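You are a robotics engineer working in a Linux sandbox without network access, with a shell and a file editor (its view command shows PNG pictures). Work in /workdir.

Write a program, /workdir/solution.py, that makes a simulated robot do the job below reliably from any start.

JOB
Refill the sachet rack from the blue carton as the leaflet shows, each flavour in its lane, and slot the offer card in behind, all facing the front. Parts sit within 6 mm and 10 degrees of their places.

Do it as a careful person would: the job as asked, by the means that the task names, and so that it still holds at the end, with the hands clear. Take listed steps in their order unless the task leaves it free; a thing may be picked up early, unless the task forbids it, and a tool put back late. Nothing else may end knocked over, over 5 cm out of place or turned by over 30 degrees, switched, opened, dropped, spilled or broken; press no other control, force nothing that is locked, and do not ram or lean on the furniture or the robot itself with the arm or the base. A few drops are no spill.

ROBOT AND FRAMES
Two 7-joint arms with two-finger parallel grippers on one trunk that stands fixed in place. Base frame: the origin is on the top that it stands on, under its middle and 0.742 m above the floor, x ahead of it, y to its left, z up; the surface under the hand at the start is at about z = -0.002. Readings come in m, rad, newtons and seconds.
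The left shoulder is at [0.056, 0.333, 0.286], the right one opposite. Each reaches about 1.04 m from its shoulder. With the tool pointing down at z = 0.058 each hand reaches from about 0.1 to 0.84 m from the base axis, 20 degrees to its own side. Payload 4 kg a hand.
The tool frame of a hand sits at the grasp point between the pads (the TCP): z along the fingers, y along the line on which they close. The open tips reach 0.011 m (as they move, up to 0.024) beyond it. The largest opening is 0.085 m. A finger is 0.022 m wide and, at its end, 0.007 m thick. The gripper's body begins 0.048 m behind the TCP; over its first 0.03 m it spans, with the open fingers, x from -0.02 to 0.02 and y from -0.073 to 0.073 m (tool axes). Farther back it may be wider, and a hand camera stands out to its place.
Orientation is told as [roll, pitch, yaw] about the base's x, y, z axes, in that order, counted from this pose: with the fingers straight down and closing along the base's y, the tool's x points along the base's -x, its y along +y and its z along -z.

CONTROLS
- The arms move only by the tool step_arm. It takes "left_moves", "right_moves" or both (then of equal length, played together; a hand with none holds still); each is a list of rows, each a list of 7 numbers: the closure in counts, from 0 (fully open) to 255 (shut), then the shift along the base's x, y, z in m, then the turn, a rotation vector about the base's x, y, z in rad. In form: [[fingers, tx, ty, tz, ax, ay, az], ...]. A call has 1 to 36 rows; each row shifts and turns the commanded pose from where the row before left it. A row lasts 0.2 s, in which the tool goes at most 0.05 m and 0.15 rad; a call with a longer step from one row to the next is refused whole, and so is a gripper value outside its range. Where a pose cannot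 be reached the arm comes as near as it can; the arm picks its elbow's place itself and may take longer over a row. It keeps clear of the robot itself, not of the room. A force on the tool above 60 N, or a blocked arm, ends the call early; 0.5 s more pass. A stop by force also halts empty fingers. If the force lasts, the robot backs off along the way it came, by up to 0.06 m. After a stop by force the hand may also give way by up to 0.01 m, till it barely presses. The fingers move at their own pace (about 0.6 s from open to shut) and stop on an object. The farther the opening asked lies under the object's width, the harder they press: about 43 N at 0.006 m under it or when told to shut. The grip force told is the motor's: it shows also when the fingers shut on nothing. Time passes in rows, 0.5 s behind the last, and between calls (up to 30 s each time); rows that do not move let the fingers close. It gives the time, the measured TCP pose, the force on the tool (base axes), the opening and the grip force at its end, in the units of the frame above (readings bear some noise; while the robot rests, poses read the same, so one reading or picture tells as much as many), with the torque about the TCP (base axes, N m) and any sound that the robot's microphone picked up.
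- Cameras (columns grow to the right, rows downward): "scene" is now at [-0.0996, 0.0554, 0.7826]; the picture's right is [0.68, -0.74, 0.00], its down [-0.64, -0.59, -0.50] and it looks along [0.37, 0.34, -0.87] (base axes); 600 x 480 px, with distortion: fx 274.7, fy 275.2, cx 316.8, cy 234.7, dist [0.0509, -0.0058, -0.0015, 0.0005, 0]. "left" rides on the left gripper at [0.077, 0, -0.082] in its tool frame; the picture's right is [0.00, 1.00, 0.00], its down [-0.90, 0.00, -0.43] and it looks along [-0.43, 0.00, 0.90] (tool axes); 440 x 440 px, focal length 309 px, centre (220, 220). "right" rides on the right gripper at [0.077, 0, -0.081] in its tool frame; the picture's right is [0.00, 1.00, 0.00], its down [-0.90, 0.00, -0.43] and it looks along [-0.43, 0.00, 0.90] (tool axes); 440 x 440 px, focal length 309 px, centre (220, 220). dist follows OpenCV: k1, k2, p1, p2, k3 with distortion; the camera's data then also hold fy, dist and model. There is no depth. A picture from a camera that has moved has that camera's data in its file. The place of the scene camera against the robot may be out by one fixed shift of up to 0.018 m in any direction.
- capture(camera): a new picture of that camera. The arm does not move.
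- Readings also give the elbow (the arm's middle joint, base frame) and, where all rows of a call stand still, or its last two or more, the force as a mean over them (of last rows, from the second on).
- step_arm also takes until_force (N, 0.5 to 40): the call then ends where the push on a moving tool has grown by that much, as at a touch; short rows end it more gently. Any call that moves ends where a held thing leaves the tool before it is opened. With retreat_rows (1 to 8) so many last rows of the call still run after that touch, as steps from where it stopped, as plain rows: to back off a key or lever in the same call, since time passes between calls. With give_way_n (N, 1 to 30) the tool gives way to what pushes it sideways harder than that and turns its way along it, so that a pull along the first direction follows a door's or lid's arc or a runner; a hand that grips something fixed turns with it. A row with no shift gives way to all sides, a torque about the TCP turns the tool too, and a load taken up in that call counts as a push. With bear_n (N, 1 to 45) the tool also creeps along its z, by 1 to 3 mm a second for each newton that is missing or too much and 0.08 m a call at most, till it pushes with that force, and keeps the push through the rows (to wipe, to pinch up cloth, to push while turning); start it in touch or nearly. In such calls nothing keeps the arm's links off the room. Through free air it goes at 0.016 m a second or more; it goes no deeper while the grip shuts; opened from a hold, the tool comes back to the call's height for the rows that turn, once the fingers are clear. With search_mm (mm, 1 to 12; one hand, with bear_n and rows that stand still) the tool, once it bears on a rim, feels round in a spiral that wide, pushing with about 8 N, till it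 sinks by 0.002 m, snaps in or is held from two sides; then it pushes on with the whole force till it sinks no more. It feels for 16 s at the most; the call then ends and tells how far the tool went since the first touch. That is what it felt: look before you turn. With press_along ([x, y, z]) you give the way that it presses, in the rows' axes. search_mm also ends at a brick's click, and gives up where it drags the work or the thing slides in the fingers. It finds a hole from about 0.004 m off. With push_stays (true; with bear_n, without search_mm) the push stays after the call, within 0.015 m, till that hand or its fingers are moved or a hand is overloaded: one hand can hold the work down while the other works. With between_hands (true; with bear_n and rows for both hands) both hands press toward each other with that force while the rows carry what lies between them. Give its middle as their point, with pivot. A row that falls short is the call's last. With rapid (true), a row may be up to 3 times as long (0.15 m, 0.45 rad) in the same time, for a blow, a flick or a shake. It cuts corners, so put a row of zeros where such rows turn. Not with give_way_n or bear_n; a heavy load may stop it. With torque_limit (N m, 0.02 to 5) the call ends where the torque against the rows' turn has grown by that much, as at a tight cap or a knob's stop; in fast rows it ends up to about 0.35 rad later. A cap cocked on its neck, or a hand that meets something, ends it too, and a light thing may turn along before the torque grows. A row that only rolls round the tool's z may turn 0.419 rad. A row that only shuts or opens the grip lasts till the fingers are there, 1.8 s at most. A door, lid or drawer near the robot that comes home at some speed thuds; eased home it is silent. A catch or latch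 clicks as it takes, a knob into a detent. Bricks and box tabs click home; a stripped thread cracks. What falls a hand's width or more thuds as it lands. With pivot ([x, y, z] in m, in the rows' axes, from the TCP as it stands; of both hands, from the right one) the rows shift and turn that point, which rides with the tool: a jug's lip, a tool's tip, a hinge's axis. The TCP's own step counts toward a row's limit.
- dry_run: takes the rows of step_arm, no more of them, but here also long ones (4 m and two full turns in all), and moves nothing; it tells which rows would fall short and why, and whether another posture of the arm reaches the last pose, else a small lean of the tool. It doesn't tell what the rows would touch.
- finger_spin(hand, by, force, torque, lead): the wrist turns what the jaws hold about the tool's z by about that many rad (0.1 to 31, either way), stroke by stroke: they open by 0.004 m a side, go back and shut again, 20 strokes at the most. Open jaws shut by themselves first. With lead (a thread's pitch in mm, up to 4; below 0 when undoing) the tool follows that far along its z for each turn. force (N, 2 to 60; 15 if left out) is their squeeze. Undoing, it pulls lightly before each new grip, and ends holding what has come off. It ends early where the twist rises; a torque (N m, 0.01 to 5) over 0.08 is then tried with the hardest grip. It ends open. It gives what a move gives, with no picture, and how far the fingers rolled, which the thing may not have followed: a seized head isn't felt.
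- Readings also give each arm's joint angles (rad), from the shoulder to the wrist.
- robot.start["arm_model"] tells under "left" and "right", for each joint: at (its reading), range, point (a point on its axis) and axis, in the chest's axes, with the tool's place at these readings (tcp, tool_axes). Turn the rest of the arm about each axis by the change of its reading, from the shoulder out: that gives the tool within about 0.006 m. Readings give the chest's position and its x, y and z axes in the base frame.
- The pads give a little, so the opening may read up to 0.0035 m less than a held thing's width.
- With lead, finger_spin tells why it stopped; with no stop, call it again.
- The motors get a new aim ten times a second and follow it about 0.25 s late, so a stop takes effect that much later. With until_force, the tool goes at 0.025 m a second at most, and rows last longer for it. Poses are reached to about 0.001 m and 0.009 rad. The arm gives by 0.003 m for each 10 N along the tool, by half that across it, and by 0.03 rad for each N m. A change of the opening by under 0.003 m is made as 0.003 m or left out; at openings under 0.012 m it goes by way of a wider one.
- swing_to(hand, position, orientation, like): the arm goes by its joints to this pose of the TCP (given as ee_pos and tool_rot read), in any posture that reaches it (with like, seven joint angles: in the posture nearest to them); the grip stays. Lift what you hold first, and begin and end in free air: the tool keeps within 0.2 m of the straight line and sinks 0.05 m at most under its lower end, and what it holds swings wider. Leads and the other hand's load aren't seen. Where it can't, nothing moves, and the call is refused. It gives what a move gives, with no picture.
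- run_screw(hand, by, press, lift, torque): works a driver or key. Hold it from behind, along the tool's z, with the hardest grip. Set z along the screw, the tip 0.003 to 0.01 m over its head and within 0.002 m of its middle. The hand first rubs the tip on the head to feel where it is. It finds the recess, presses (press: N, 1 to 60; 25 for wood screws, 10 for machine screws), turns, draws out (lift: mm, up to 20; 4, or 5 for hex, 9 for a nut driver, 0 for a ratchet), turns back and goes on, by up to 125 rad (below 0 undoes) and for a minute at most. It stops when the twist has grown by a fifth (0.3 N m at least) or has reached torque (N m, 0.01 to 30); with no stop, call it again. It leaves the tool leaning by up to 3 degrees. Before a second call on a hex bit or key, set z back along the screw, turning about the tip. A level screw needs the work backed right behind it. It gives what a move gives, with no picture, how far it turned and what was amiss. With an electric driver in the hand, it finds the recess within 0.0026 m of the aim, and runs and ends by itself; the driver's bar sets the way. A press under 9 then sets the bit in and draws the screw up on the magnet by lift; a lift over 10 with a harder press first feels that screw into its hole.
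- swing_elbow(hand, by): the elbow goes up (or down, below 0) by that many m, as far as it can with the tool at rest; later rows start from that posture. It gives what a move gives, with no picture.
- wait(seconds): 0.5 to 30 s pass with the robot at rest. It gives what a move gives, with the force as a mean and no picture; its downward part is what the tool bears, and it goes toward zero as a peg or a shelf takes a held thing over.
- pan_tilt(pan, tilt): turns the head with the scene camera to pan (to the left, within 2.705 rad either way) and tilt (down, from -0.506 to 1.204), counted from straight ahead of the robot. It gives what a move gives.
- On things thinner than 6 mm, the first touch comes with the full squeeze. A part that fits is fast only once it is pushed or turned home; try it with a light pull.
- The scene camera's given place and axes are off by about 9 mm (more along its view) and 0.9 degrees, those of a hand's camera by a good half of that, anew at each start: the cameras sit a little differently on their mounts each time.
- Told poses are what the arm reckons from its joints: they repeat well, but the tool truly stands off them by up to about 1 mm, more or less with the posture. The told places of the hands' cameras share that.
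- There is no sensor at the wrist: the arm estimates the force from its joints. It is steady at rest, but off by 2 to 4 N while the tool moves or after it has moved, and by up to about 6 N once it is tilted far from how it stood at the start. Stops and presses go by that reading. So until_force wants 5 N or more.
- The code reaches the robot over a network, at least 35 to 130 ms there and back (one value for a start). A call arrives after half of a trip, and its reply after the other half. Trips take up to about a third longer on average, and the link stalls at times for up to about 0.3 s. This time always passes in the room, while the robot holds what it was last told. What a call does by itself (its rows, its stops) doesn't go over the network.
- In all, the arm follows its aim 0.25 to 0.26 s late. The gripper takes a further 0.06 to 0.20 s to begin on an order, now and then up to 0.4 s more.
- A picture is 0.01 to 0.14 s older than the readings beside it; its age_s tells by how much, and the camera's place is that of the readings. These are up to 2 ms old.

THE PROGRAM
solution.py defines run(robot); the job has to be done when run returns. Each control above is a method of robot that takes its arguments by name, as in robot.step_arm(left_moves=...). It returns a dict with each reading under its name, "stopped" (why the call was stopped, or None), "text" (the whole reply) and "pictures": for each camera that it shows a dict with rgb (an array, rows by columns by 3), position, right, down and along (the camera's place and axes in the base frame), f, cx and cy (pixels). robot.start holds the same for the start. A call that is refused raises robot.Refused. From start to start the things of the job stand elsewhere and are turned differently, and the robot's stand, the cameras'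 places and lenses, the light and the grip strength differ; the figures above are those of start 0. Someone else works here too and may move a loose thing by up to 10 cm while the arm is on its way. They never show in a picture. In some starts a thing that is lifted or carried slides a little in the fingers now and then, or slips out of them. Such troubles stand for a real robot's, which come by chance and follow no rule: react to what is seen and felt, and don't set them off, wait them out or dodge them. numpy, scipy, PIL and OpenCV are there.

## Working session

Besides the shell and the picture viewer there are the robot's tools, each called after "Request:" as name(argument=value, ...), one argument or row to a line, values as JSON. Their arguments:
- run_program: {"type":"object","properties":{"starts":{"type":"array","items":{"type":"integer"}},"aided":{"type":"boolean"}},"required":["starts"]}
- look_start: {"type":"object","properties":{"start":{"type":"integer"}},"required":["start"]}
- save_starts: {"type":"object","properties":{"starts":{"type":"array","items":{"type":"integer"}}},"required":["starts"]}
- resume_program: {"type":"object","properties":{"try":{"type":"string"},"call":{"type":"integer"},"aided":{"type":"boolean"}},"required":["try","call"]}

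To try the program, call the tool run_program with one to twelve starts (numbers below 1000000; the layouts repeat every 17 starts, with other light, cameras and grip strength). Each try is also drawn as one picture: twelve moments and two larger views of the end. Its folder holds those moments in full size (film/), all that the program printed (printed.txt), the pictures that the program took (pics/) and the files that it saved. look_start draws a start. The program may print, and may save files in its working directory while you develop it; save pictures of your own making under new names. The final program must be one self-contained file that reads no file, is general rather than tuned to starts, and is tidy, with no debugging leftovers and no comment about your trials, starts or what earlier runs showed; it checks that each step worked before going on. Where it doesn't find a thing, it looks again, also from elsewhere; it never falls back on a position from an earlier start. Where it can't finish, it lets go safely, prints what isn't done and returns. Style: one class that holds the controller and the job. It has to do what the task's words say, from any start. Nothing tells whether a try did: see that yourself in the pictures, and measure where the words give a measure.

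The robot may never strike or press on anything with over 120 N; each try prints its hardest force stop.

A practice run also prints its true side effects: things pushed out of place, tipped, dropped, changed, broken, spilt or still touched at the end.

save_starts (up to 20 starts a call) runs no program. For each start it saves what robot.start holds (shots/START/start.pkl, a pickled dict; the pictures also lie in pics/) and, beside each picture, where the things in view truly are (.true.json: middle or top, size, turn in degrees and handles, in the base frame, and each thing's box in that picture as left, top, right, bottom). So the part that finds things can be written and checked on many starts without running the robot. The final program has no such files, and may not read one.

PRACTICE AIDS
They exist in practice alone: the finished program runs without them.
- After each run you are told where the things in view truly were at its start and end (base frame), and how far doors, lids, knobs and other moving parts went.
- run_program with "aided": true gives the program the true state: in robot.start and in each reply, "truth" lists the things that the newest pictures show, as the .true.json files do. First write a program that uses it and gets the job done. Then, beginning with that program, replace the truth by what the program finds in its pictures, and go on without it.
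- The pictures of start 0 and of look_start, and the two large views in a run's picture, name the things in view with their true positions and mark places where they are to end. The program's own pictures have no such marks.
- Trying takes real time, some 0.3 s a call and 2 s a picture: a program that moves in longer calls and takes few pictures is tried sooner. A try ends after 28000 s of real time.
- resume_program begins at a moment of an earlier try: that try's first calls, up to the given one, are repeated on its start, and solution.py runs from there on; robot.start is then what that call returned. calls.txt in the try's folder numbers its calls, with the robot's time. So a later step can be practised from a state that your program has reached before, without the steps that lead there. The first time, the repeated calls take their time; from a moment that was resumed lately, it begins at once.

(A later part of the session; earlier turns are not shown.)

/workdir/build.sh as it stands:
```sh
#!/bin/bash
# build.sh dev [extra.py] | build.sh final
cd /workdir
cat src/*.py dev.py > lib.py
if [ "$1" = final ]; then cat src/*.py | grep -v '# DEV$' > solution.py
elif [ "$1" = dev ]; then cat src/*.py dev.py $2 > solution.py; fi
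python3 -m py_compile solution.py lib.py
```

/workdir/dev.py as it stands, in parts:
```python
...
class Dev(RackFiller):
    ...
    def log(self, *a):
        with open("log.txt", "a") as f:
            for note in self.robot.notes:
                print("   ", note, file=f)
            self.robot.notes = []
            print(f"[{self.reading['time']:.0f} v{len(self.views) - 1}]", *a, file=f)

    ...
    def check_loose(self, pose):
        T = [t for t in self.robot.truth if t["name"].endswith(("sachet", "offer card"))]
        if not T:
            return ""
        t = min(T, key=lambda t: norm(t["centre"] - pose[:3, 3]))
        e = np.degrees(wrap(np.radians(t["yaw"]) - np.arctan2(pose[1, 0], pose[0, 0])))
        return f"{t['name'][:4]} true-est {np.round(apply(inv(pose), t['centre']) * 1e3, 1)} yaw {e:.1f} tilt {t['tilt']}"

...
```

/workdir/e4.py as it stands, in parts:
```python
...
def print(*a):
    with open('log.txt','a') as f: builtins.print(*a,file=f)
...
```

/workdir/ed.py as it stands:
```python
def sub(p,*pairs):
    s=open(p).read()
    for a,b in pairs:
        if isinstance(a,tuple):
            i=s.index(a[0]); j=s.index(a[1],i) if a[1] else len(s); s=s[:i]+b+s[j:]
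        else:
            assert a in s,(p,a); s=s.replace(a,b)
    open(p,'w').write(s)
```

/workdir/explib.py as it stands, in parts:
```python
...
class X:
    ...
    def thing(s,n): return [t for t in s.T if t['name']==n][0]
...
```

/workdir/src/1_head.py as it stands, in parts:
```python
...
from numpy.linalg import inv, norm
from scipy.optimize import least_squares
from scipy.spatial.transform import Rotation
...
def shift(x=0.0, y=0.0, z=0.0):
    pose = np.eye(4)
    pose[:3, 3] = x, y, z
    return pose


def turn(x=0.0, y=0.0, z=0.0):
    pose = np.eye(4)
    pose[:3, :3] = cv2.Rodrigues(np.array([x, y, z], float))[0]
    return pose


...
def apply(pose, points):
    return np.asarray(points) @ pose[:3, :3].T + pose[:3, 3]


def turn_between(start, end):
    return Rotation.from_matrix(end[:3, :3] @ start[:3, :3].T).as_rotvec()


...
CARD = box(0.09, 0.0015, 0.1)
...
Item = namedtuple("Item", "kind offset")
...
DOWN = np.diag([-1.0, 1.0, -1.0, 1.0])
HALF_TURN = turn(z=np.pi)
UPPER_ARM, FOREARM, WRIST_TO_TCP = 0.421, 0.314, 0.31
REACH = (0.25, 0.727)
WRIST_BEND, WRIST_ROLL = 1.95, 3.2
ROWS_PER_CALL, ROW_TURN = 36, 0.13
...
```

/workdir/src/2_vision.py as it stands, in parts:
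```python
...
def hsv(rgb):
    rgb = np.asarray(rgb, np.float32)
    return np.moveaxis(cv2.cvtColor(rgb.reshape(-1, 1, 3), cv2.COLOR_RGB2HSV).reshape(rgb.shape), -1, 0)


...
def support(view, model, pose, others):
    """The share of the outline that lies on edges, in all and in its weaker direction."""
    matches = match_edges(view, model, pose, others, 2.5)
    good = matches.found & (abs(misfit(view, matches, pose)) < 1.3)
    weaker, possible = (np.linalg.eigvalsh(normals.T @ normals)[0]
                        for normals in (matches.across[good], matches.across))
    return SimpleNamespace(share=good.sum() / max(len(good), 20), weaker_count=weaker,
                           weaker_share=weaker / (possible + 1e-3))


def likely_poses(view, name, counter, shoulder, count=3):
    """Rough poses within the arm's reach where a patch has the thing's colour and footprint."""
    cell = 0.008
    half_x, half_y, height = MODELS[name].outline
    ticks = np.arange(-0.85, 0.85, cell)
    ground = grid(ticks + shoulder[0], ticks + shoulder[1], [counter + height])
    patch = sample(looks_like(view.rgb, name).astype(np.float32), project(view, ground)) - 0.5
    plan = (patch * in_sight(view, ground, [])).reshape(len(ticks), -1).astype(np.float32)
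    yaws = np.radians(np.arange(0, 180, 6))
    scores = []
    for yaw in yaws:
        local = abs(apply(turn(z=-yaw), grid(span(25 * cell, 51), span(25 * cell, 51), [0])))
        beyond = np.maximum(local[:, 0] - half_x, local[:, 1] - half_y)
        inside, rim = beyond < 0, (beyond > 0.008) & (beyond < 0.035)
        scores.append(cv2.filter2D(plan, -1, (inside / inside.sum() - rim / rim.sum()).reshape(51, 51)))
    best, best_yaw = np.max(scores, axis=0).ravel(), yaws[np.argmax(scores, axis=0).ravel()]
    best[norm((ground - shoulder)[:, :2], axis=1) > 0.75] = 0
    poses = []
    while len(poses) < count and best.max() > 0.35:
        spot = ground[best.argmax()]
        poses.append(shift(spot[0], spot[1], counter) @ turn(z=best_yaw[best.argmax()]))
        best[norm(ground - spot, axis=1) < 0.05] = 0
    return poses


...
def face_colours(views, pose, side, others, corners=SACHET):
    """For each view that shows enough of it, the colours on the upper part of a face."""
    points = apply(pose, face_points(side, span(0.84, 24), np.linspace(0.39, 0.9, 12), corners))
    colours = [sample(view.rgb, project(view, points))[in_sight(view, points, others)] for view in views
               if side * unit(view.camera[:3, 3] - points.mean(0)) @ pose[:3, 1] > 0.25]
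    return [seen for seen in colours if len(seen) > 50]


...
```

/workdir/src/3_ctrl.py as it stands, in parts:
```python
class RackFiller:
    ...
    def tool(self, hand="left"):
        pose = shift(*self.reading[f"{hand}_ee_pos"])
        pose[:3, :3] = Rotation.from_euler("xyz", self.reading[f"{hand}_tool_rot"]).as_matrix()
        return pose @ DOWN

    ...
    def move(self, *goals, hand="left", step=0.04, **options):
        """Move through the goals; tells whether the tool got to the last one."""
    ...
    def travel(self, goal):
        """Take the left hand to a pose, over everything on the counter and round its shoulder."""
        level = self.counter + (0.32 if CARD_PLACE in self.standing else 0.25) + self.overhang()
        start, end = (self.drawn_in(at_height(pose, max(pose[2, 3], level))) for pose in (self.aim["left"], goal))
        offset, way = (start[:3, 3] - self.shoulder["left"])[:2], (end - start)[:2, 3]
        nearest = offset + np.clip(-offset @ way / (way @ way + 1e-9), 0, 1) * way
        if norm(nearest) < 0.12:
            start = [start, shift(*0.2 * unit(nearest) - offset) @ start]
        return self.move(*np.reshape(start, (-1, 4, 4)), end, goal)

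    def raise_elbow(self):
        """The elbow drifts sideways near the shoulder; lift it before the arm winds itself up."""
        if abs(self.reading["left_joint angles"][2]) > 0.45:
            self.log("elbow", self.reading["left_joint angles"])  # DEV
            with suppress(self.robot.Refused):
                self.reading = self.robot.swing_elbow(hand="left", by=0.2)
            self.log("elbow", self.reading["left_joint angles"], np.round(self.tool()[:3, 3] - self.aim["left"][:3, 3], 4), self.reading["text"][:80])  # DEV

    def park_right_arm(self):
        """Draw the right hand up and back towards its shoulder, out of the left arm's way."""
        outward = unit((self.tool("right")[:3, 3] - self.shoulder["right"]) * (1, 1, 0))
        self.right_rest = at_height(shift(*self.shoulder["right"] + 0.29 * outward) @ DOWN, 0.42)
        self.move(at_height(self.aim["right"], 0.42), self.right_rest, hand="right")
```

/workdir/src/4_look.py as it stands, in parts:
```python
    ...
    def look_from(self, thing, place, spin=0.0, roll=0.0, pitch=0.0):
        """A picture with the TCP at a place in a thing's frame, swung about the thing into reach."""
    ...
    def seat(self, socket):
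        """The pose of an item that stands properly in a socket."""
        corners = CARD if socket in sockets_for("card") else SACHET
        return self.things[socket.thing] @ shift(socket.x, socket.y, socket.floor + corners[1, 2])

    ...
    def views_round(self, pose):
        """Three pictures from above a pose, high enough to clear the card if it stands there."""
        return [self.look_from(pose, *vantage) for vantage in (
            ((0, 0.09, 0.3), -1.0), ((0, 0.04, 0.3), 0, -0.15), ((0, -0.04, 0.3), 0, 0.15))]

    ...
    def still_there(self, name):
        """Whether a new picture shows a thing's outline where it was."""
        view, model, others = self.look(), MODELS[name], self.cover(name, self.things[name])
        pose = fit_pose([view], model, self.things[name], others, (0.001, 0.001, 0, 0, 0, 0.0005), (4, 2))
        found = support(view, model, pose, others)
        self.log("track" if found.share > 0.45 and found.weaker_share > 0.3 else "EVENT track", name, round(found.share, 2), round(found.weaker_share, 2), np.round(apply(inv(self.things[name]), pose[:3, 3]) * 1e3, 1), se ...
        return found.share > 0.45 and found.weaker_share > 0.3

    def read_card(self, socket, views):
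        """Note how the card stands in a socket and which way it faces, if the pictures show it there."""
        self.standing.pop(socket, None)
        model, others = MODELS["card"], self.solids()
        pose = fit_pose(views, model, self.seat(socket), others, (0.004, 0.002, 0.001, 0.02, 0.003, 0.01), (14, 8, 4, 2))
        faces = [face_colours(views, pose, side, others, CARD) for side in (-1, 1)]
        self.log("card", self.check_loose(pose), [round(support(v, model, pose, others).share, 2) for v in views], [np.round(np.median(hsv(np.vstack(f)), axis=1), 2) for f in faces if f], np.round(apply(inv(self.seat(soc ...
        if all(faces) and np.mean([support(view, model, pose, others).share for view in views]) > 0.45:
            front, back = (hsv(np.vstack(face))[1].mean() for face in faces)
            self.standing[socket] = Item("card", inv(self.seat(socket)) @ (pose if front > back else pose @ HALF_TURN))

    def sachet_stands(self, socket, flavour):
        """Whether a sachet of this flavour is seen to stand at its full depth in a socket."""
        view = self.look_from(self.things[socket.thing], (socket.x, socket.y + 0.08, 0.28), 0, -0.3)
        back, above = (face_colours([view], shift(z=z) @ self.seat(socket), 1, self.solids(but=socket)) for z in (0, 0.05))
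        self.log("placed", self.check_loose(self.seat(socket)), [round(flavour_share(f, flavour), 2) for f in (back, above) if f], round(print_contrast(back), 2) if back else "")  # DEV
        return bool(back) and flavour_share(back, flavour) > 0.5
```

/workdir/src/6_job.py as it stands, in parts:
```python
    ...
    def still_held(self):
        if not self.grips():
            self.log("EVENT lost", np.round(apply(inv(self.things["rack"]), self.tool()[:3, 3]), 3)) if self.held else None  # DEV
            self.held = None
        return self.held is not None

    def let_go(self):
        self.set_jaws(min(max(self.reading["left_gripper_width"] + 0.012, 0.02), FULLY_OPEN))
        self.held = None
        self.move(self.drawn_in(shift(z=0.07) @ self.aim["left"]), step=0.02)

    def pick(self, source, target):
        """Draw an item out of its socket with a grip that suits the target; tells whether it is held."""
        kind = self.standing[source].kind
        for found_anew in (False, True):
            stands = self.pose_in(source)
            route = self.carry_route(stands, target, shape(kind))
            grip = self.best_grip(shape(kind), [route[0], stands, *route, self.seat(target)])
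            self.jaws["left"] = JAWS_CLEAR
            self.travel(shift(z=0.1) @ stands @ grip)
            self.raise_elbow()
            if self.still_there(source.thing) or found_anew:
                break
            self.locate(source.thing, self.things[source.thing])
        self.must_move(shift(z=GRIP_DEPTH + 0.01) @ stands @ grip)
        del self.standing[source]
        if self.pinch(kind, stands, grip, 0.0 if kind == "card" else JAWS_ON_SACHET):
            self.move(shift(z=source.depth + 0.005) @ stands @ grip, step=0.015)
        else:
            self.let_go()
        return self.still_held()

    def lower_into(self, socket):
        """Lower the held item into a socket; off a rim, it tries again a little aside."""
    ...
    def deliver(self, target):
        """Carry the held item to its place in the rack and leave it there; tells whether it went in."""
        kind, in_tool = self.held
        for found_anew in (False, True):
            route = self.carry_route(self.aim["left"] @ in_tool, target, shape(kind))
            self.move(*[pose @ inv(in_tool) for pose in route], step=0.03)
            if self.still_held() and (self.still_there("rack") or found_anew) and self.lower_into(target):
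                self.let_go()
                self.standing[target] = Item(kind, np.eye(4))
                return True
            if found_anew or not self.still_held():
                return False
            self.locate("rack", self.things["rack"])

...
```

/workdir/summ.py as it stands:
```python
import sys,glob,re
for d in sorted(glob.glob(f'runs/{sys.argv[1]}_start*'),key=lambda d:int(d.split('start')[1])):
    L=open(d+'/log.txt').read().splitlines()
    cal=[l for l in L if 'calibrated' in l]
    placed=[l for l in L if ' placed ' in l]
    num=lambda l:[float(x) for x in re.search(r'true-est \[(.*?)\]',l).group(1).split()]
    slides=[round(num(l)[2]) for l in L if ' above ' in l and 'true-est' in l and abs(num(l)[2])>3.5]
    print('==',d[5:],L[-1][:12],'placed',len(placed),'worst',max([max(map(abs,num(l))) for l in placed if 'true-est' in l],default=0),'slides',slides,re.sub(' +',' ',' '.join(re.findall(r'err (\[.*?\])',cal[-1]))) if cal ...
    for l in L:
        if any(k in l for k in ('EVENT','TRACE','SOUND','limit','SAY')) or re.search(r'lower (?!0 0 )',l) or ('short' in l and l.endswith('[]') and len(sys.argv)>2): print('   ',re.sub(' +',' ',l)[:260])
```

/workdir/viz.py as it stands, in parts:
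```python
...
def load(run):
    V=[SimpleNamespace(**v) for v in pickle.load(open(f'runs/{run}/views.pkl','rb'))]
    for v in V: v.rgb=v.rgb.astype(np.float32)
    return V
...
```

```bash
cd /workdir && tail -n 22 runs/013_start13/log.txt | cut -c1-220; echo; sed -n '18,60p' runs/013_start24/log.txt | cut -c1-260
```

```text
[243 v34] pinch 0.0124 12.9 corn true-est [ 1.1 -0.5 -0.3] yaw 0.0 tilt 0
[248 v35] track rack 1.0 0.99 [ 0.  -0.3  0. ] err [ 0.9  1.1 -0.6] yaw 0.76
[249 v35] above corn true-est [ 0.1 -0.9  0.2] yaw 0.0 tilt 0
    STOP stopped in row 17 (left hand): the force on the tool changed F [0.3, 0.0, 1.9]
[253 v35] short [ 0.001 -0.    -0.002] [-0. -0. -0.] [-0.161, 0.269, -0.155, 2.239, 0.072, 0.639, -0.778] 
[253 v35] lower 0 0 -0.0004 corn true-est [ 0.9 -0.9  0.5] yaw 0.0 tilt 0
[258 v36] placed corn true-est [ 0.9 -1.3  0.1] yaw 0.2 tilt 0 [1.0, 0.23] 0.04
[258 v36] grip 0.0 [-1.  0.]
[261 v37] track carton 0.94 0.89 [-0.  -0.7  0. ] err [-0.9  0.2 -0.6] yaw 0.15
[266 v37] pinch 0.0124 12.6 lime true-est [0.1 0.9 0. ] yaw -0.2 tilt 0
[271 v38] track rack 0.55 0.99 [-0.   0.2  0. ] err [ 0.9  1.6 -0.6] yaw 0.77
[273 v38] above lime true-est [0.2 0.3 0.5] yaw -0.7 tilt 0
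    STOP stopped in row 17 (left hand): the force on the tool changed F [-0.2, -0.5, 2.3]
[277 v38] short [-0.001  0.    -0.002] [ 0.  0. -0.] [-0.295, 0.394, -0.143, 2.032, 0.08, 0.717, -0.628] 
[277 v38] lower 0 0 -0.0001 lime true-est [0.3 0.3 0.2] yaw -0.8 tilt 0
[281 v39] placed lime true-est [ 0.1 -0.6  0.1] yaw -0.8 tilt 0 [1.0, 0.13] 0.04
[284 v40] spot holder 0.94 err [-3.   1.4 -0.7] yaw -0.48
[286 v41] spot holder 1.0 err [-2.3  1.3  2. ] yaw -0.09
[294 v44] located holder err [ 1.9 -0.7 -0.6] yaw -0.34
[294 v44] card offe true-est [-1.  -0.7  0.2] yaw 0.3 tilt 1 [0.73, 0.86, 0.93] [array([19.56,  0.05,  0.86], dtype=float32)] [-0.5  2.4  0.4]
[294 v44] SAY no card is left to take
[295 v44] END cpu 8.1

[36 v12] sachet corn 1.0 0.89 2.71 corn true-est [ 0.8  0.6 -0. ] yaw 0.3 tilt 0
[36 v12] grip 0.0 [1. 0.]
[43 v13] track carton 1.0 1.0 [0.1 0.4 0. ] err [-0.2  0.7 -0.5] yaw -0.34
[49 v13] pinch 0.0133 10.1 sea  true-est [-0.9  0.4 -0.4] yaw 0.4 tilt 0
[59 v14] track rack 0.73 0.35 [-1.  -0.2  0. ] err [-0.6  0.1 -0.5] yaw 0.35
[60 v14] above sea  true-est [-0.4  1.6 -0.6] yaw -0.5 tilt 0
    STOP stopped in row 17 (left hand): the force on the tool changed F [-0.2, -0.5, 0.7]
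[64 v14] short [-0.     0.    -0.002] [ 0.  0. -0.] [-1.859, -0.194, -1.834, 2.292, -0.258, 0.817, 2.232] 
[64 v14] lower 0 0 -0.0003 sea  true-est [-0.5  1.3  0.3] yaw -0.5 tilt 0
[73 v15] placed sea  true-est [ 0.1  0.7 -0. ] yaw -0.4 tilt 0 [1.0, 0.06] 0.05
[73 v15] SAY no grip reaches both the item and its place
[73 v15] SAY no grip reaches both the item and its place
[73 v15] grip 0.49 [-0.97 -0.24]
[80 v15] elbow [-3.061, -0.84, -1.792, 1.55, -0.902, 1.194, 0.333]
[81 v15] elbow [-3.06, -0.84, -1.792, 1.55, -0.901, 1.194, 0.333] [-0.0001 -0.0004 -0.0001] time: 81.4
left_ee_pos: [0.4938, 0.653, 0.21]
left_tool_rot: [-0.002, 0.239, -2.
[81 v16] track carton 1.0 1.0 [ 0.6 -0.   0. ] err [ 0.3  0.2 -0.5] yaw -0.34
[87 v16] pinch 0.0133 9.2 sea  true-est [ 0.4  0.4 -1.1] yaw 0.5 tilt 0
[93 v17] track rack 0.94 1.0 [-0.6  0.5  0. ] err [-0.2  0.8 -0.5] yaw 0.35
[94 v17] above sea  true-est [ 0.5  0.3 -1.1] yaw -0.5 tilt 0
    STOP stopped in row 17 (left hand): the force on the tool changed F [1.6, -1.1, 1.9]
[98 v17] short [-0.001 -0.001 -0.003] [-0.  0. -0.] [-1.77, -1.269, -0.805, 2.475, -0.82, 1.51, 0.192] 
[98 v17] lower 0 0 0.0011 sea  true-est [ 1.1  0.6 -1.1] yaw -0.5 tilt 0
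[103 v18] placed sea  true-est [-0.3  0.6 -0. ] yaw -0.4 tilt 0 [0.99, 0.07] 0.08
[103 v18] SAY no grip reaches both the item and its place
[103 v18] SAY no grip reaches both the item and its place
[103 v18] SAY no grip reaches both the item and its place
[103 v18] SAY no grip reaches both the item and its place
[103 v18] SAY no grip reaches both the item and its place
[111 v19] spot holder 1.0 err [-2.3  2.1 -2.5] yaw 0.42
[113 v20] spot holder 1.0 err [-0.2  1.5  0. ] yaw 0.36
[120 v23] located holder err [ 0.4 -0.4 -0.5] yaw 0.13
[120 v23] card offe true-est [-0.2  0.9  0.2] yaw -0.2 tilt 1 [0.73, 0.84, 0.93] [array([42.63,  0.09,  0.64], dtype=float32)] [-0.3  2.3  0.3]
[120 v23] SAY no card is left to take
[121 v23] END cpu 10.3
```

```bash
cd /workdir && cat > kin.py <<'E'
from viz import *
S=pickle.load(open('shots/7/start.pkl','rb')); A=S['arm_model']['left']
def fk(q):
    T=np.eye(4)
    for a,at,p,ax in zip(q,A['at'],A['point'],A['axis']):
        T=T@shift(*p)@turn(*np.array(ax)*(a-at))@shift(*-np.array(p))
    E=shift(*A['tcp']); E[:3,:3]=np.array(A['tool_axes']).T
    return shift(*S['chest position'])@T@E
def ik(T,like):
    f=lambda q:np.r_[1000*(fk(q)-T)[:3,3],300*turn_between(fk(q),T),q-like]
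    return least_squares(f,like).x
if __name__=='__main__':
    print(A['range'])
    for q in ([-1.859,-0.194,-1.834,2.292,-0.258,0.817,2.232],[-3.061,-0.84,-1.792,1.55,-0.902,1.194,0.333],[-1.227,0.661,-0.66,1.403,0.412,1.216,-0.396],[-1.77,-1.269,-0.805,2.475,-0.82,1.51,0.192],[-0.974,0.752,-0.661,1.274,0.283,1.515,-0.585],[-2.9,-.3,-2.6,1.9,-.1,.9,0]):
        q=np.array(q);T=fk(q); w=T[:3,3]-.31*T[:3,2]-[.056,.333,0]
        q2=ik(T,np.array([-np.arctan2(w[1],w[0]),.4,0,q[3],0,q[5],q[6]]))
        D=np.array([fk(q+(q2-q)*t)[:3,3]-T[:3,3] for t in np.linspace(0,1,21)])
        print(np.round(T[:3,3],2),np.round(q2,2),np.round(D.min(0),3),np.round(D.max(0),3))
E
python3 kin.py; grep -h "short" runs/010_*/log.txt | python3 -c "
import sys,re,numpy as np
Q=np.array([eval(re.search(r'\[-?\d\.\d+, .*?\]',l).group(0)) for l in sys.stdin]); print(np.round(np.percentile(Q,[0,5,25,50,75,95,100],axis=0),2))"; sed -n 28,48p runs/013_start24/calls.txt | cut -c1-150
```

```text
[[-3.05433, 3.05433], [-2.19911, 2.19911], [-3.05433, 3.05433], [0.03491, 2.53073], [-3.05433, 3.05433], [-2.04204, 2.04204], [-3.05433, 3.05433]]
[0.3  0.28 0.17] [ 0.22  0.05  0.02  2.32 -0.    0.77  1.84] [ 0.    -0.002 -0.   ] [0.003 0.    0.026]
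[0.49 0.65 0.21] [-0.42  0.49  0.26  1.58 -0.04  0.86 -0.36] [-0.064 -0.075  0.   ] [0.016 0.014 0.308]
[0.4  0.72 0.2 ] [-0.9   0.57 -0.07  1.42  0.04  1.15 -0.1 ] [-0.002 -0.005 -0.008] [0. 0. 0.]
[0.25 0.3  0.16] [ 0.53 -0.01 -0.02  2.49  0.37  0.71 -1.94] [-0.079 -0.018  0.   ] [0.    0.032 0.064]
[0.45 0.58 0.21] [-0.69  0.66 -0.09  1.29 -0.04  1.48 -0.31] [-0.003 -0.004 -0.006] [0. 0. 0.]
[0.44 0.4  0.21] [-0.06  0.26  0.08  1.91  0.08  0.89 -0.25] [-0.003 -0.005 -0.   ] [0.002 0.003 0.108]
[[-2.71 -0.91 -1.99  0.96 -0.61  0.58 -2.15]
 [-1.97 -0.37 -1.67  1.65 -0.38  0.62 -1.19]
 [-0.95  0.13 -0.97  1.97  0.05  0.72 -0.99]
 [-0.78  0.22 -0.68  2.2   0.15  0.8  -0.73]
 [-0.53  0.33 -0.5   2.34  0.28  1.05  1.77]
 [ 0.09  0.46 -0.18  2.45  0.5   1.27  2.2 ]
 [ 1.47  1.23  0.72  2.46  0.84  1.71  2.61]]
28 43.2 s step_arm
29 43.2 s capture
30 44.4 s step_arm
31 47.2 s step_arm
32 48.8 s step_arm
33 50.4 s step_arm
34 58.2 s step_arm
35 59.1 s step_arm
36 59.2 s capture
37 60.1 s step_arm
38 64.2 s step_arm
39 65.3 s step_arm
40 66.9 s step_arm
41 73.3 s step_arm
42 73.3 s capture
43 73.5 s dry_run
44 73.6 s dry_run
45 73.6 s dry_run
46 73.7 s dry_run
47 73.8 s dry_run
48 73.9 s dry_run
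```

```bash
cd /workdir && python3 - <<'E'
from ed import sub
sub('src/3_ctrl.py',
(('        return self.move(*np.reshape(start','    def park_right_arm'),'''        self.move(*np.reshape(start, (-1, 4, 4)), end, goal)
        if self.unwind():
            self.move(goal)

    def unwind(self):
        """The elbow drifts sideways till a joint is at its stop: bring it back up, with the tool in place."""
        joints, pose = self.reading["left_joint angles"], self.aim["left"]
        if abs(joints[2]) < ELBOW_DRIFT:
            return False
        to_wrist = pose[:3, 3] - WRIST_TO_TCP * pose[:3, 2] - self.shoulder["left"]
        like = [-float(np.arctan2(to_wrist[1], to_wrist[0])), 0.4, 0.0, joints[3], 0.0, abs(joints[5]), joints[6]]
        with suppress(self.robot.Refused):
            self.reading = self.robot.swing_to(
                hand="left", position=pose[:3, 3].tolist(), like=like,
                orientation=Rotation.from_matrix((pose @ DOWN)[:3, :3]).as_euler("xyz").tolist())
        self.log("unwind", joints, self.reading["left_joint angles"], np.round(self.tool()[:3, 3] - self.aim["left"][:3, 3], 4), np.round(turn_between(self.tool(), pose), 3), self.reading["left_gripper_width"])  # DEV
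        return True

'''))
sub('src/1_head.py',('WRIST_BEND, WRIST_ROLL = 1.95, 3.2','WRIST_BEND, WRIST_ROLL, ELBOW_DRIFT = 1.95, 3.2, 0.6'))
sub('src/4_look.py',
('((0, -0.04, 0.3), 0, 0.15))]','((0, -0.075, 0.29), 0, 0.3))]'),
('''        view = self.look_from(self.things[socket.thing], (socket.x, socket.y + 0.08, 0.28), 0, -0.3)
''','''        thing = self.things[socket.thing]
        spin = np.pi if self.aim["left"][:3, 0] @ thing[:3, 0] > 0 else 0.0
        view = self.look_from(thing, (socket.x, socket.y + 0.08, 0.28), spin, -0.3)
'''))
sub('src/6_job.py',('''            self.raise_elbow()
''',''),
('''            self.move(*[pose @ inv(in_tool) for pose in route], step=0.03)
            if self.still_held() and (self.still_there("rack") or found_anew) and self.lower_into(target):
                self.let_go()
                self.standing[target] = Item(kind, np.eye(4))
                return True
''','''            self.move(*[pose @ inv(in_tool) for pose in route[:-1]], step=0.03)
            self.unwind()
            if self.still_held():
                self.move(route[-1] @ inv(in_tool), step=0.03)
            if self.still_held() and (self.still_there("rack") or found_anew) and self.lower_into(target):
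                self.let_go()
                self.standing[target] = Item(kind, np.eye(4))
                return True
'''))
E
./build.sh dev
```

```text
(no output)
```

Request:
run_program(
  starts=[24,12],
  aided=true,
)

```text
start 24: the program ran to its end; ended at 344 s after 212 calls; force stops 0; side effects: none; picture: runs/014_start24/film.png
truly, at the start (base frame, m): sachet rack middle [0.304, 0.375, 0.057], turned -117.0 degrees; corn cracker sachet middle [0.362, 0.742, 0.061], turned -122.0 degrees; lime biscuit sachet middle [0.316, 0.67, 0.061], turned -122.0 degrees; sea salt cracker sachet middle [0.395, 0.721, 0.061], turned 58.0 degrees; lime biscuit sachet middle [0.429, 0.7, 0.061], turned -122.0 degrees; corn cracker sachet middle [0.383, 0.627, 0.061], turned 58.0 degrees; sea salt cracker sachet middle [0.417, 0.606, 0.061], turned -122.0 degrees; sea salt cracker sachet middle [0.497, 0.657, 0.061], turned -122.0 degrees; corn cracker sachet middle [0.451, 0.584, 0.061], turned -122.0 degrees; lime biscuit sachet middle [0.531, 0.635, 0.061], turned 58.0 degrees; offer card middle [0.13, 0.157, 0.102], turned -136.0 degrees; plum cracker sachet middle [0.349, 0.648, 0.061], turned -122.0 degrees; sachet rack leaflet middle [0.525, 0.179, 0.128], turned -124.0 degrees; plum cracker sachet middle [0.463, 0.678, 0.061], turned -122.0 degrees; blue refill carton middle [0.423, 0.653, 0.027], turned -122.0 degrees; card holder middle [0.128, 0.159, 0.011], turned -136.0 degrees
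truly, at the end (base frame, m): sachet rack middle [0.304, 0.375, 0.057], turned -117.0 degrees; corn cracker sachet middle [0.293, 0.379, 0.107], turned -117.0 degrees; lime biscuit sachet middle [0.291, 0.478, 0.087], turned -117.0 degrees; sea salt cracker sachet middle [0.295, 0.282, 0.127], turned -117.0 degrees; lime biscuit sachet middle [0.332, 0.457, 0.107], turned -117.0 degrees; corn cracker sachet middle [0.335, 0.36, 0.127], turned -117.0 degrees; sea salt cracker sachet middle [0.213, 0.321, 0.087], turned -117.0 degrees; sea salt cracker sachet middle [0.253, 0.302, 0.107], turned -117.0 degrees; corn cracker sachet middle [0.253, 0.399, 0.087], turned -117.0 degrees; lime biscuit sachet middle [0.373, 0.438, 0.127], turned -117.0 degrees; offer card middle [0.371, 0.341, 0.166], turned -117.0 degrees; sachet rack leaflet middle [0.525, 0.179, 0.128], turned -124.0 degrees; plum cracker sachet middle [0.349, 0.648, 0.061], turned -122.0 degrees; card holder middle [0.128, 0.159, 0.011], turned -136.0 degrees; blue refill carton middle [0.423, 0.653, 0.027], turned -122.0 degrees

start 12: the program ran to its end; ended at 391 s after 228 calls; force stops 0; side effects: none; picture: runs/014_start12/film.png
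truly, at the start (base frame, m): sachet rack middle [0.336, 0.339, 0.06], turned -134.0 degrees; corn cracker sachet middle [0.558, 0.612, 0.065], turned -147.0 degrees; lime biscuit sachet middle [0.486, 0.565, 0.065], turned -147.0 degrees; sea salt cracker sachet middle [0.58, 0.578, 0.065], turned 33.0 degrees; lime biscuit sachet middle [0.602, 0.545, 0.065], turned -147.0 degrees; corn cracker sachet middle [0.53, 0.498, 0.065], turned 33.0 degrees; sea salt cracker sachet middle [0.552, 0.465, 0.065], turned -147.0 degrees; sea salt cracker sachet middle [0.645, 0.478, 0.065], turned -147.0 degrees; corn cracker sachet middle [0.573, 0.431, 0.065], turned -147.0 degrees; lime biscuit sachet middle [0.667, 0.444, 0.065], turned 33.0 degrees; offer card middle [0.075, 0.177, 0.105], turned -145.0 degrees; plum cracker sachet middle [0.508, 0.532, 0.065], turned -147.0 degrees; sachet rack leaflet middle [0.598, 0.077, 0.132], turned -153.0 degrees; plum cracker sachet middle [0.624, 0.511, 0.065], turned -147.0 degrees; blue refill carton middle [0.577, 0.505, 0.03], turned -147.0 degrees; card holder middle [0.073, 0.179, 0.014], turned -145.0 degrees
truly, at the end (base frame, m): sachet rack middle [0.336, 0.339, 0.06], turned -134.0 degrees; corn cracker sachet middle [0.327, 0.348, 0.111], turned -134.0 degrees; lime biscuit sachet middle [0.355, 0.441, 0.091], turned -134.0 degrees; sea salt cracker sachet middle [0.299, 0.255, 0.131], turned -134.0 degrees; lime biscuit sachet middle [0.387, 0.41, 0.111], turned -134.0 degrees; corn cracker sachet middle [0.361, 0.317, 0.131], turned -134.0 degrees; sea salt cracker sachet middle [0.233, 0.315, 0.091], turned -134.0 degrees; sea salt cracker sachet middle [0.265, 0.285, 0.111], turned -134.0 degrees;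 corn cracker sachet middle [0.294, 0.378, 0.091], turned -134.0 degrees; lime biscuit sachet middle [0.421, 0.379, 0.131], turned -134.0 degrees; offer card middle [0.39, 0.288, 0.169], turned -134.0 degrees; plum cracker sachet middle [0.508, 0.532, 0.065], turned -147.0 degrees; blue refill carton middle [0.577, 0.505, 0.03], turned -147.0 degrees; plum cracker sachet middle [0.624, 0.511, 0.065], turned -147.0 degrees
```

```bash
cd /workdir && python3 summ.py 014 s; grep -h -E "unwind" runs/014_start12/log.txt | cut -c1-200 | head -12; grep -h -E "\] card" runs/014_*/log.txt | cut -c1-250; ls runs/014_start12
```

```text
== 014_start12 [391 v56] EN placed 9 worst 2.1 slides [] [-0.2 0.2 -0.5] [-0.5 -0.6 -0.5] cal 1
    [317 v44] short [-0. 0.004 0.001] [ 0.02 -0.05 -0.15] [2.241, -0.6, -0.213, 2.311, 0.168, 1.393, 3.06] []
    [345 v47] EVENT track rack 0.45 1.0 [-0.6 -0.2 0. ] err [-0.9 -0.1 -0.5] yaw 0.19
== 014_start24 [344 v49] EN placed 9 worst 1.5 slides [] [ 0.5 0.3 -0.9] [-0.3 0. -0.9] cal 1
[40 v12] unwind [-0.702, -0.052, -0.689, 2.021, -0.035, 1.155, 2.019] [-0.276, -0.049, -0.293, 2.03, -0.014, 1.155, 1.981] [-0.0001 -0.0001 -0.0002] [-0.002  0.002 -0.002] 0.0851
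[76 v15] unwind [-0.005, 0.37, -0.684, 1.637, 0.251, 1.522, 1.602] [0.375, 0.302, -0.152, 1.648, 0.112, 1.494, 1.78] [-0.0001  0.     -0.0004] [-0.001 -0.005 -0.003] 0.0248
[270 v36] unwind [-0.342, 0.241, -0.654, 1.782, 0.276, 1.449, -1.197] [0.028, 0.192, -0.192, 1.791, 0.19, 1.424, -1.082] [ 0.     -0.0005  0.    ] [ 0.001  0.    -0.   ] 0.0252
[332 v45] unwind [0.489, -0.445, -0.607, 2.161, -0.197, 1.381, -1.623] [1.407, -0.321, -0.091, 2.173, 0.01, 1.33, -2.11] [ 0.0005 -0.0003  0.    ] [ 0.002 -0.004  0.001] 0.0289
[351 v47] unwind [0.826, 0.127, 0.897, 1.009, -0.112, 2.046, -0.787] [-0.07, 0.126, -0.236, 0.972, 0.028, 2.046, -0.955] [-0.0002 -0.0003  0.0003] [ 0.006 -0.002  0.001] 0.003
[373 v52] unwind [-0.367, -0.211, -1.014, 1.623, -0.12, 1.625, -1.452] [0.686, -0.103, -0.229, 1.641, 0.038, 1.609, -1.719] [ 0.0005  0.     -0.0001] [ 0.001  0.003 -0.002] 0.003
[317 v45] card offe true-est [ 0.3  0.3 -0.5] yaw -0.4 tilt 1 [0.56, 0.96, 0.3] [array([31.41,  0.04,  0.82], dtype=float32), array([40.11,  0.11,  0.79], dtype=float32)] [-0.3  2.9  1. ]
[391 v56] card offe true-est [ 0.9  0.1 -0.2] yaw -0.1 tilt 0 [0.75, 0.85, 0.7] [array([41.86,  0.72,  0.98], dtype=float32), array([37.87,  0.12,  0.92], dtype=float32)] [-0.8  1.1  0.6]
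[312 v44] card offe true-est [ 0.2  0.8 -0.1] yaw -0.2 tilt 1 [0.7, 0.84, 0.95] [array([23.98,  0.73,  0.72], dtype=float32), array([46.34,  0.09,  0.64], dtype=float32)] [-0.   2.5  1. ]
[344 v49] card offe true-est [-0.   0.5 -0.3] yaw -0.3 tilt 0 [0.74, 1.0, 0.95] [array([23.71,  0.74,  0.77], dtype=float32), array([33.91,  0.1 ,  0.76], dtype=float32)] [-0.1  0.3  1.2]
calls.txt
film
film.png
log.txt
pics
printed.txt
solution.py
views.pkl
```

```bash
cd /workdir && python3 viz.py 014_start12 "[41,42,43,44,45,46,47,54]" 4 0.8 x; tail -n 32 runs/014_start12/log.txt | cut -c1-170 | grep -v unwind
```

```text
[270 v37] placed corn true-est [1.2 0.5 1. ] yaw -0.2 tilt 0 [1.0, 0.18] 0.03
[270 v37] grip 0.0 [-1.  0.]
[273 v38] track carton 1.0 1.0 [-0.1  0.1  0. ] err [-0.6 -0.5 -0.5] yaw 0.07
[278 v38] pinch 0.0129 13.6 lime true-est [ 0.6 -0.1 -0.2] yaw 0.0 tilt 0
[284 v39] track rack 0.55 0.66 [0.  0.1 0. ] err [-0.2  0.3 -0.5] yaw 0.20
[285 v39] above lime true-est [ 0.3  0.2 -0.8] yaw -0.1 tilt 0
    STOP stopped in row 17 (left hand): the force on the tool changed F [0.8, -0.6, 1.2]
[289 v39] short [-0.001  0.    -0.003] [ 0.  0. -0.] [-0.38, 0.284, -0.017, 2.178, 0.005, 0.677, -0.445] 
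[289 v39] lower 0 0 0.001 lime true-est [ 0.8  0.1 -0. ] yaw -0.2 tilt 0
[294 v40] placed lime true-est [0.5 0.9 1. ] yaw -0.2 tilt 0 [1.0, 0.11] 0.05
[296 v41] spot holder 0.9 err [-1.3  1.  -0.8] yaw 0.07
[298 v42] spot holder 1.0 err [0.4 0.9 2.5] yaw 0.51
[317 v44] short [-0.     0.004  0.001] [ 0.02 -0.05 -0.15] [2.241, -0.6, -0.213, 2.311, 0.168, 1.393, 3.06] []
[317 v45] located holder err [-0.5 -0.4 -0.5] yaw 0.47
[317 v45] card offe true-est [ 0.3  0.3 -0.5] yaw -0.4 tilt 1 [0.56, 0.96, 0.3] [array([31.41,  0.04,  0.82], dtype=float32), array([40.11,  0.11,  0.79], dtype=float32)]
[317 v45] grip 0.06 [-1.   -0.06]
[333 v46] track holder 1.0 1.0 [-0.4  0.5  0. ] err [-0.8  0.1 -0.5] yaw 0.47
[339 v46] pinch 0.003 32.3 offe true-est [ 1.  -0.  -0.5] yaw -0.4 tilt 1
[345 v47] EVENT track rack 0.45 1.0 [-0.6 -0.2  0. ] err [-0.9 -0.1 -0.5] yaw 0.19
[352 v48] spot rack 0.71 err [  1.7  -5.  -18.1] yaw 3.03
[358 v49] spot rack 0.94 err [-0.7  0.2 -3.4] yaw 0.21
[367 v52] located rack err [-0.8 -0.9 -0.5] yaw 0.09
[376 v53] track rack 0.6 1.0 [0.2 0.1 0. ] err [-0.6 -0.8 -0.5] yaw 0.09
[377 v53] above offe true-est [ 0.1 -0.1 -0. ] yaw -0.3 tilt 0
    STOP stopped in row 16 (left hand): the force on the tool changed F [2.0, -1.0, 3.1]
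[381 v53] short [-0.001 -0.001 -0.003] [ 0.01 -0.    0.  ] [0.335, 0.091, 0.19, 1.95, 0.03, 1.068, -0.965] 
[381 v53] lower 0 0 0.0009 offe true-est [ 1.2  0.5 -0.4] yaw -0.0 tilt 0
[391 v56] card offe true-est [ 0.9  0.1 -0.2] yaw -0.1 tilt 0 [0.75, 0.85, 0.7] [array([41.86,  0.72,  0.98], dtype=float32), array([37.87,  0.12,  0.92], dtype=float32)]
[391 v56] END cpu 11.2
```

View /workdir/v/a.png

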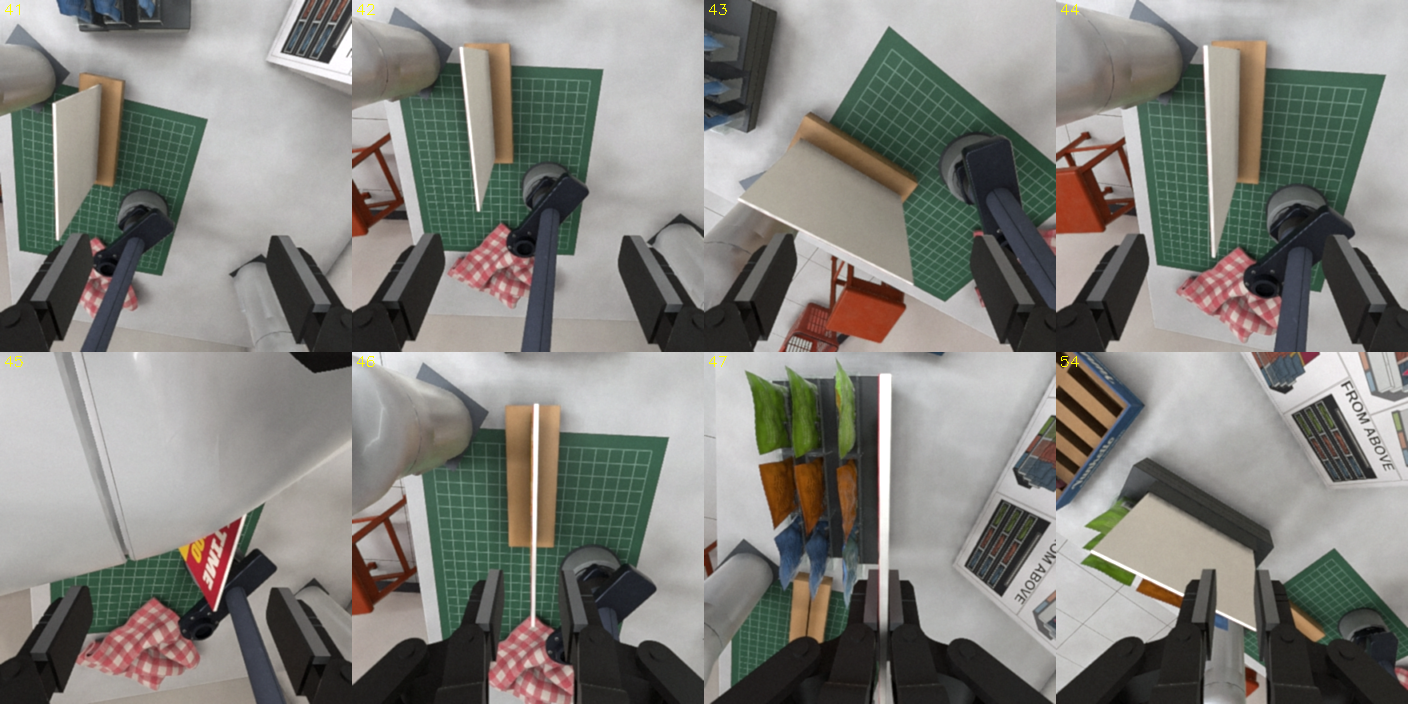

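```bash
cd /workdir && python3 - <<'E'
from ed import sub
sub('src/1_head.py',('from scipy.optimize','from scipy.linalg import eigvalsh\nfrom scipy.optimize'))
sub('src/2_vision.py',
(('    weaker, possible = (np.linalg','def likely_poses'),'''    found, possible = (normals.T @ normals for normals in (matches.across[good], matches.across))
    return SimpleNamespace(share=good.sum() / max(len(good), 20), weaker_count=eigvalsh(found)[0],
                           weaker_share=eigvalsh(found, possible + 1e-3 * np.eye(2))[0])


'''))
sub('src/4_look.py',
('((0, -0.075, 0.29), 0, 0.3))]','((0, -0.015, 0.3),))]'),
('"track" if found.share > 0.45 and found.weaker_share > 0.3','"track" if found.weaker_share > 0.3'),
('return found.share > 0.45 and found.weaker_share > 0.3','return found.weaker_share > 0.3'),
(('        faces = [face_colours(views, pose, side, others, CARD)','    def sachet_stands'),'''        rear = face_colours(views, pose, 1, others, CARD)
        self.log("card", self.check_loose(pose), [round(support(v, model, pose, others).share, 2) for v in views], np.round(np.mean(hsv(np.vstack(rear)), axis=1), 2) if rear else "", np.round(apply(inv(self.seat(socket)), pose[:3, 3]) * 1e3, 1))  # DEV
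        if rear and np.mean([support(view, model, pose, others).share for view in views]) > 0.5:
            printed = hsv(np.vstack(rear))[1].mean() > 0.4
            self.standing[socket] = Item("card", inv(self.seat(socket)) @ (pose @ HALF_TURN if printed else pose))

'''))
E
./build.sh dev
```

```text
(no output)
```

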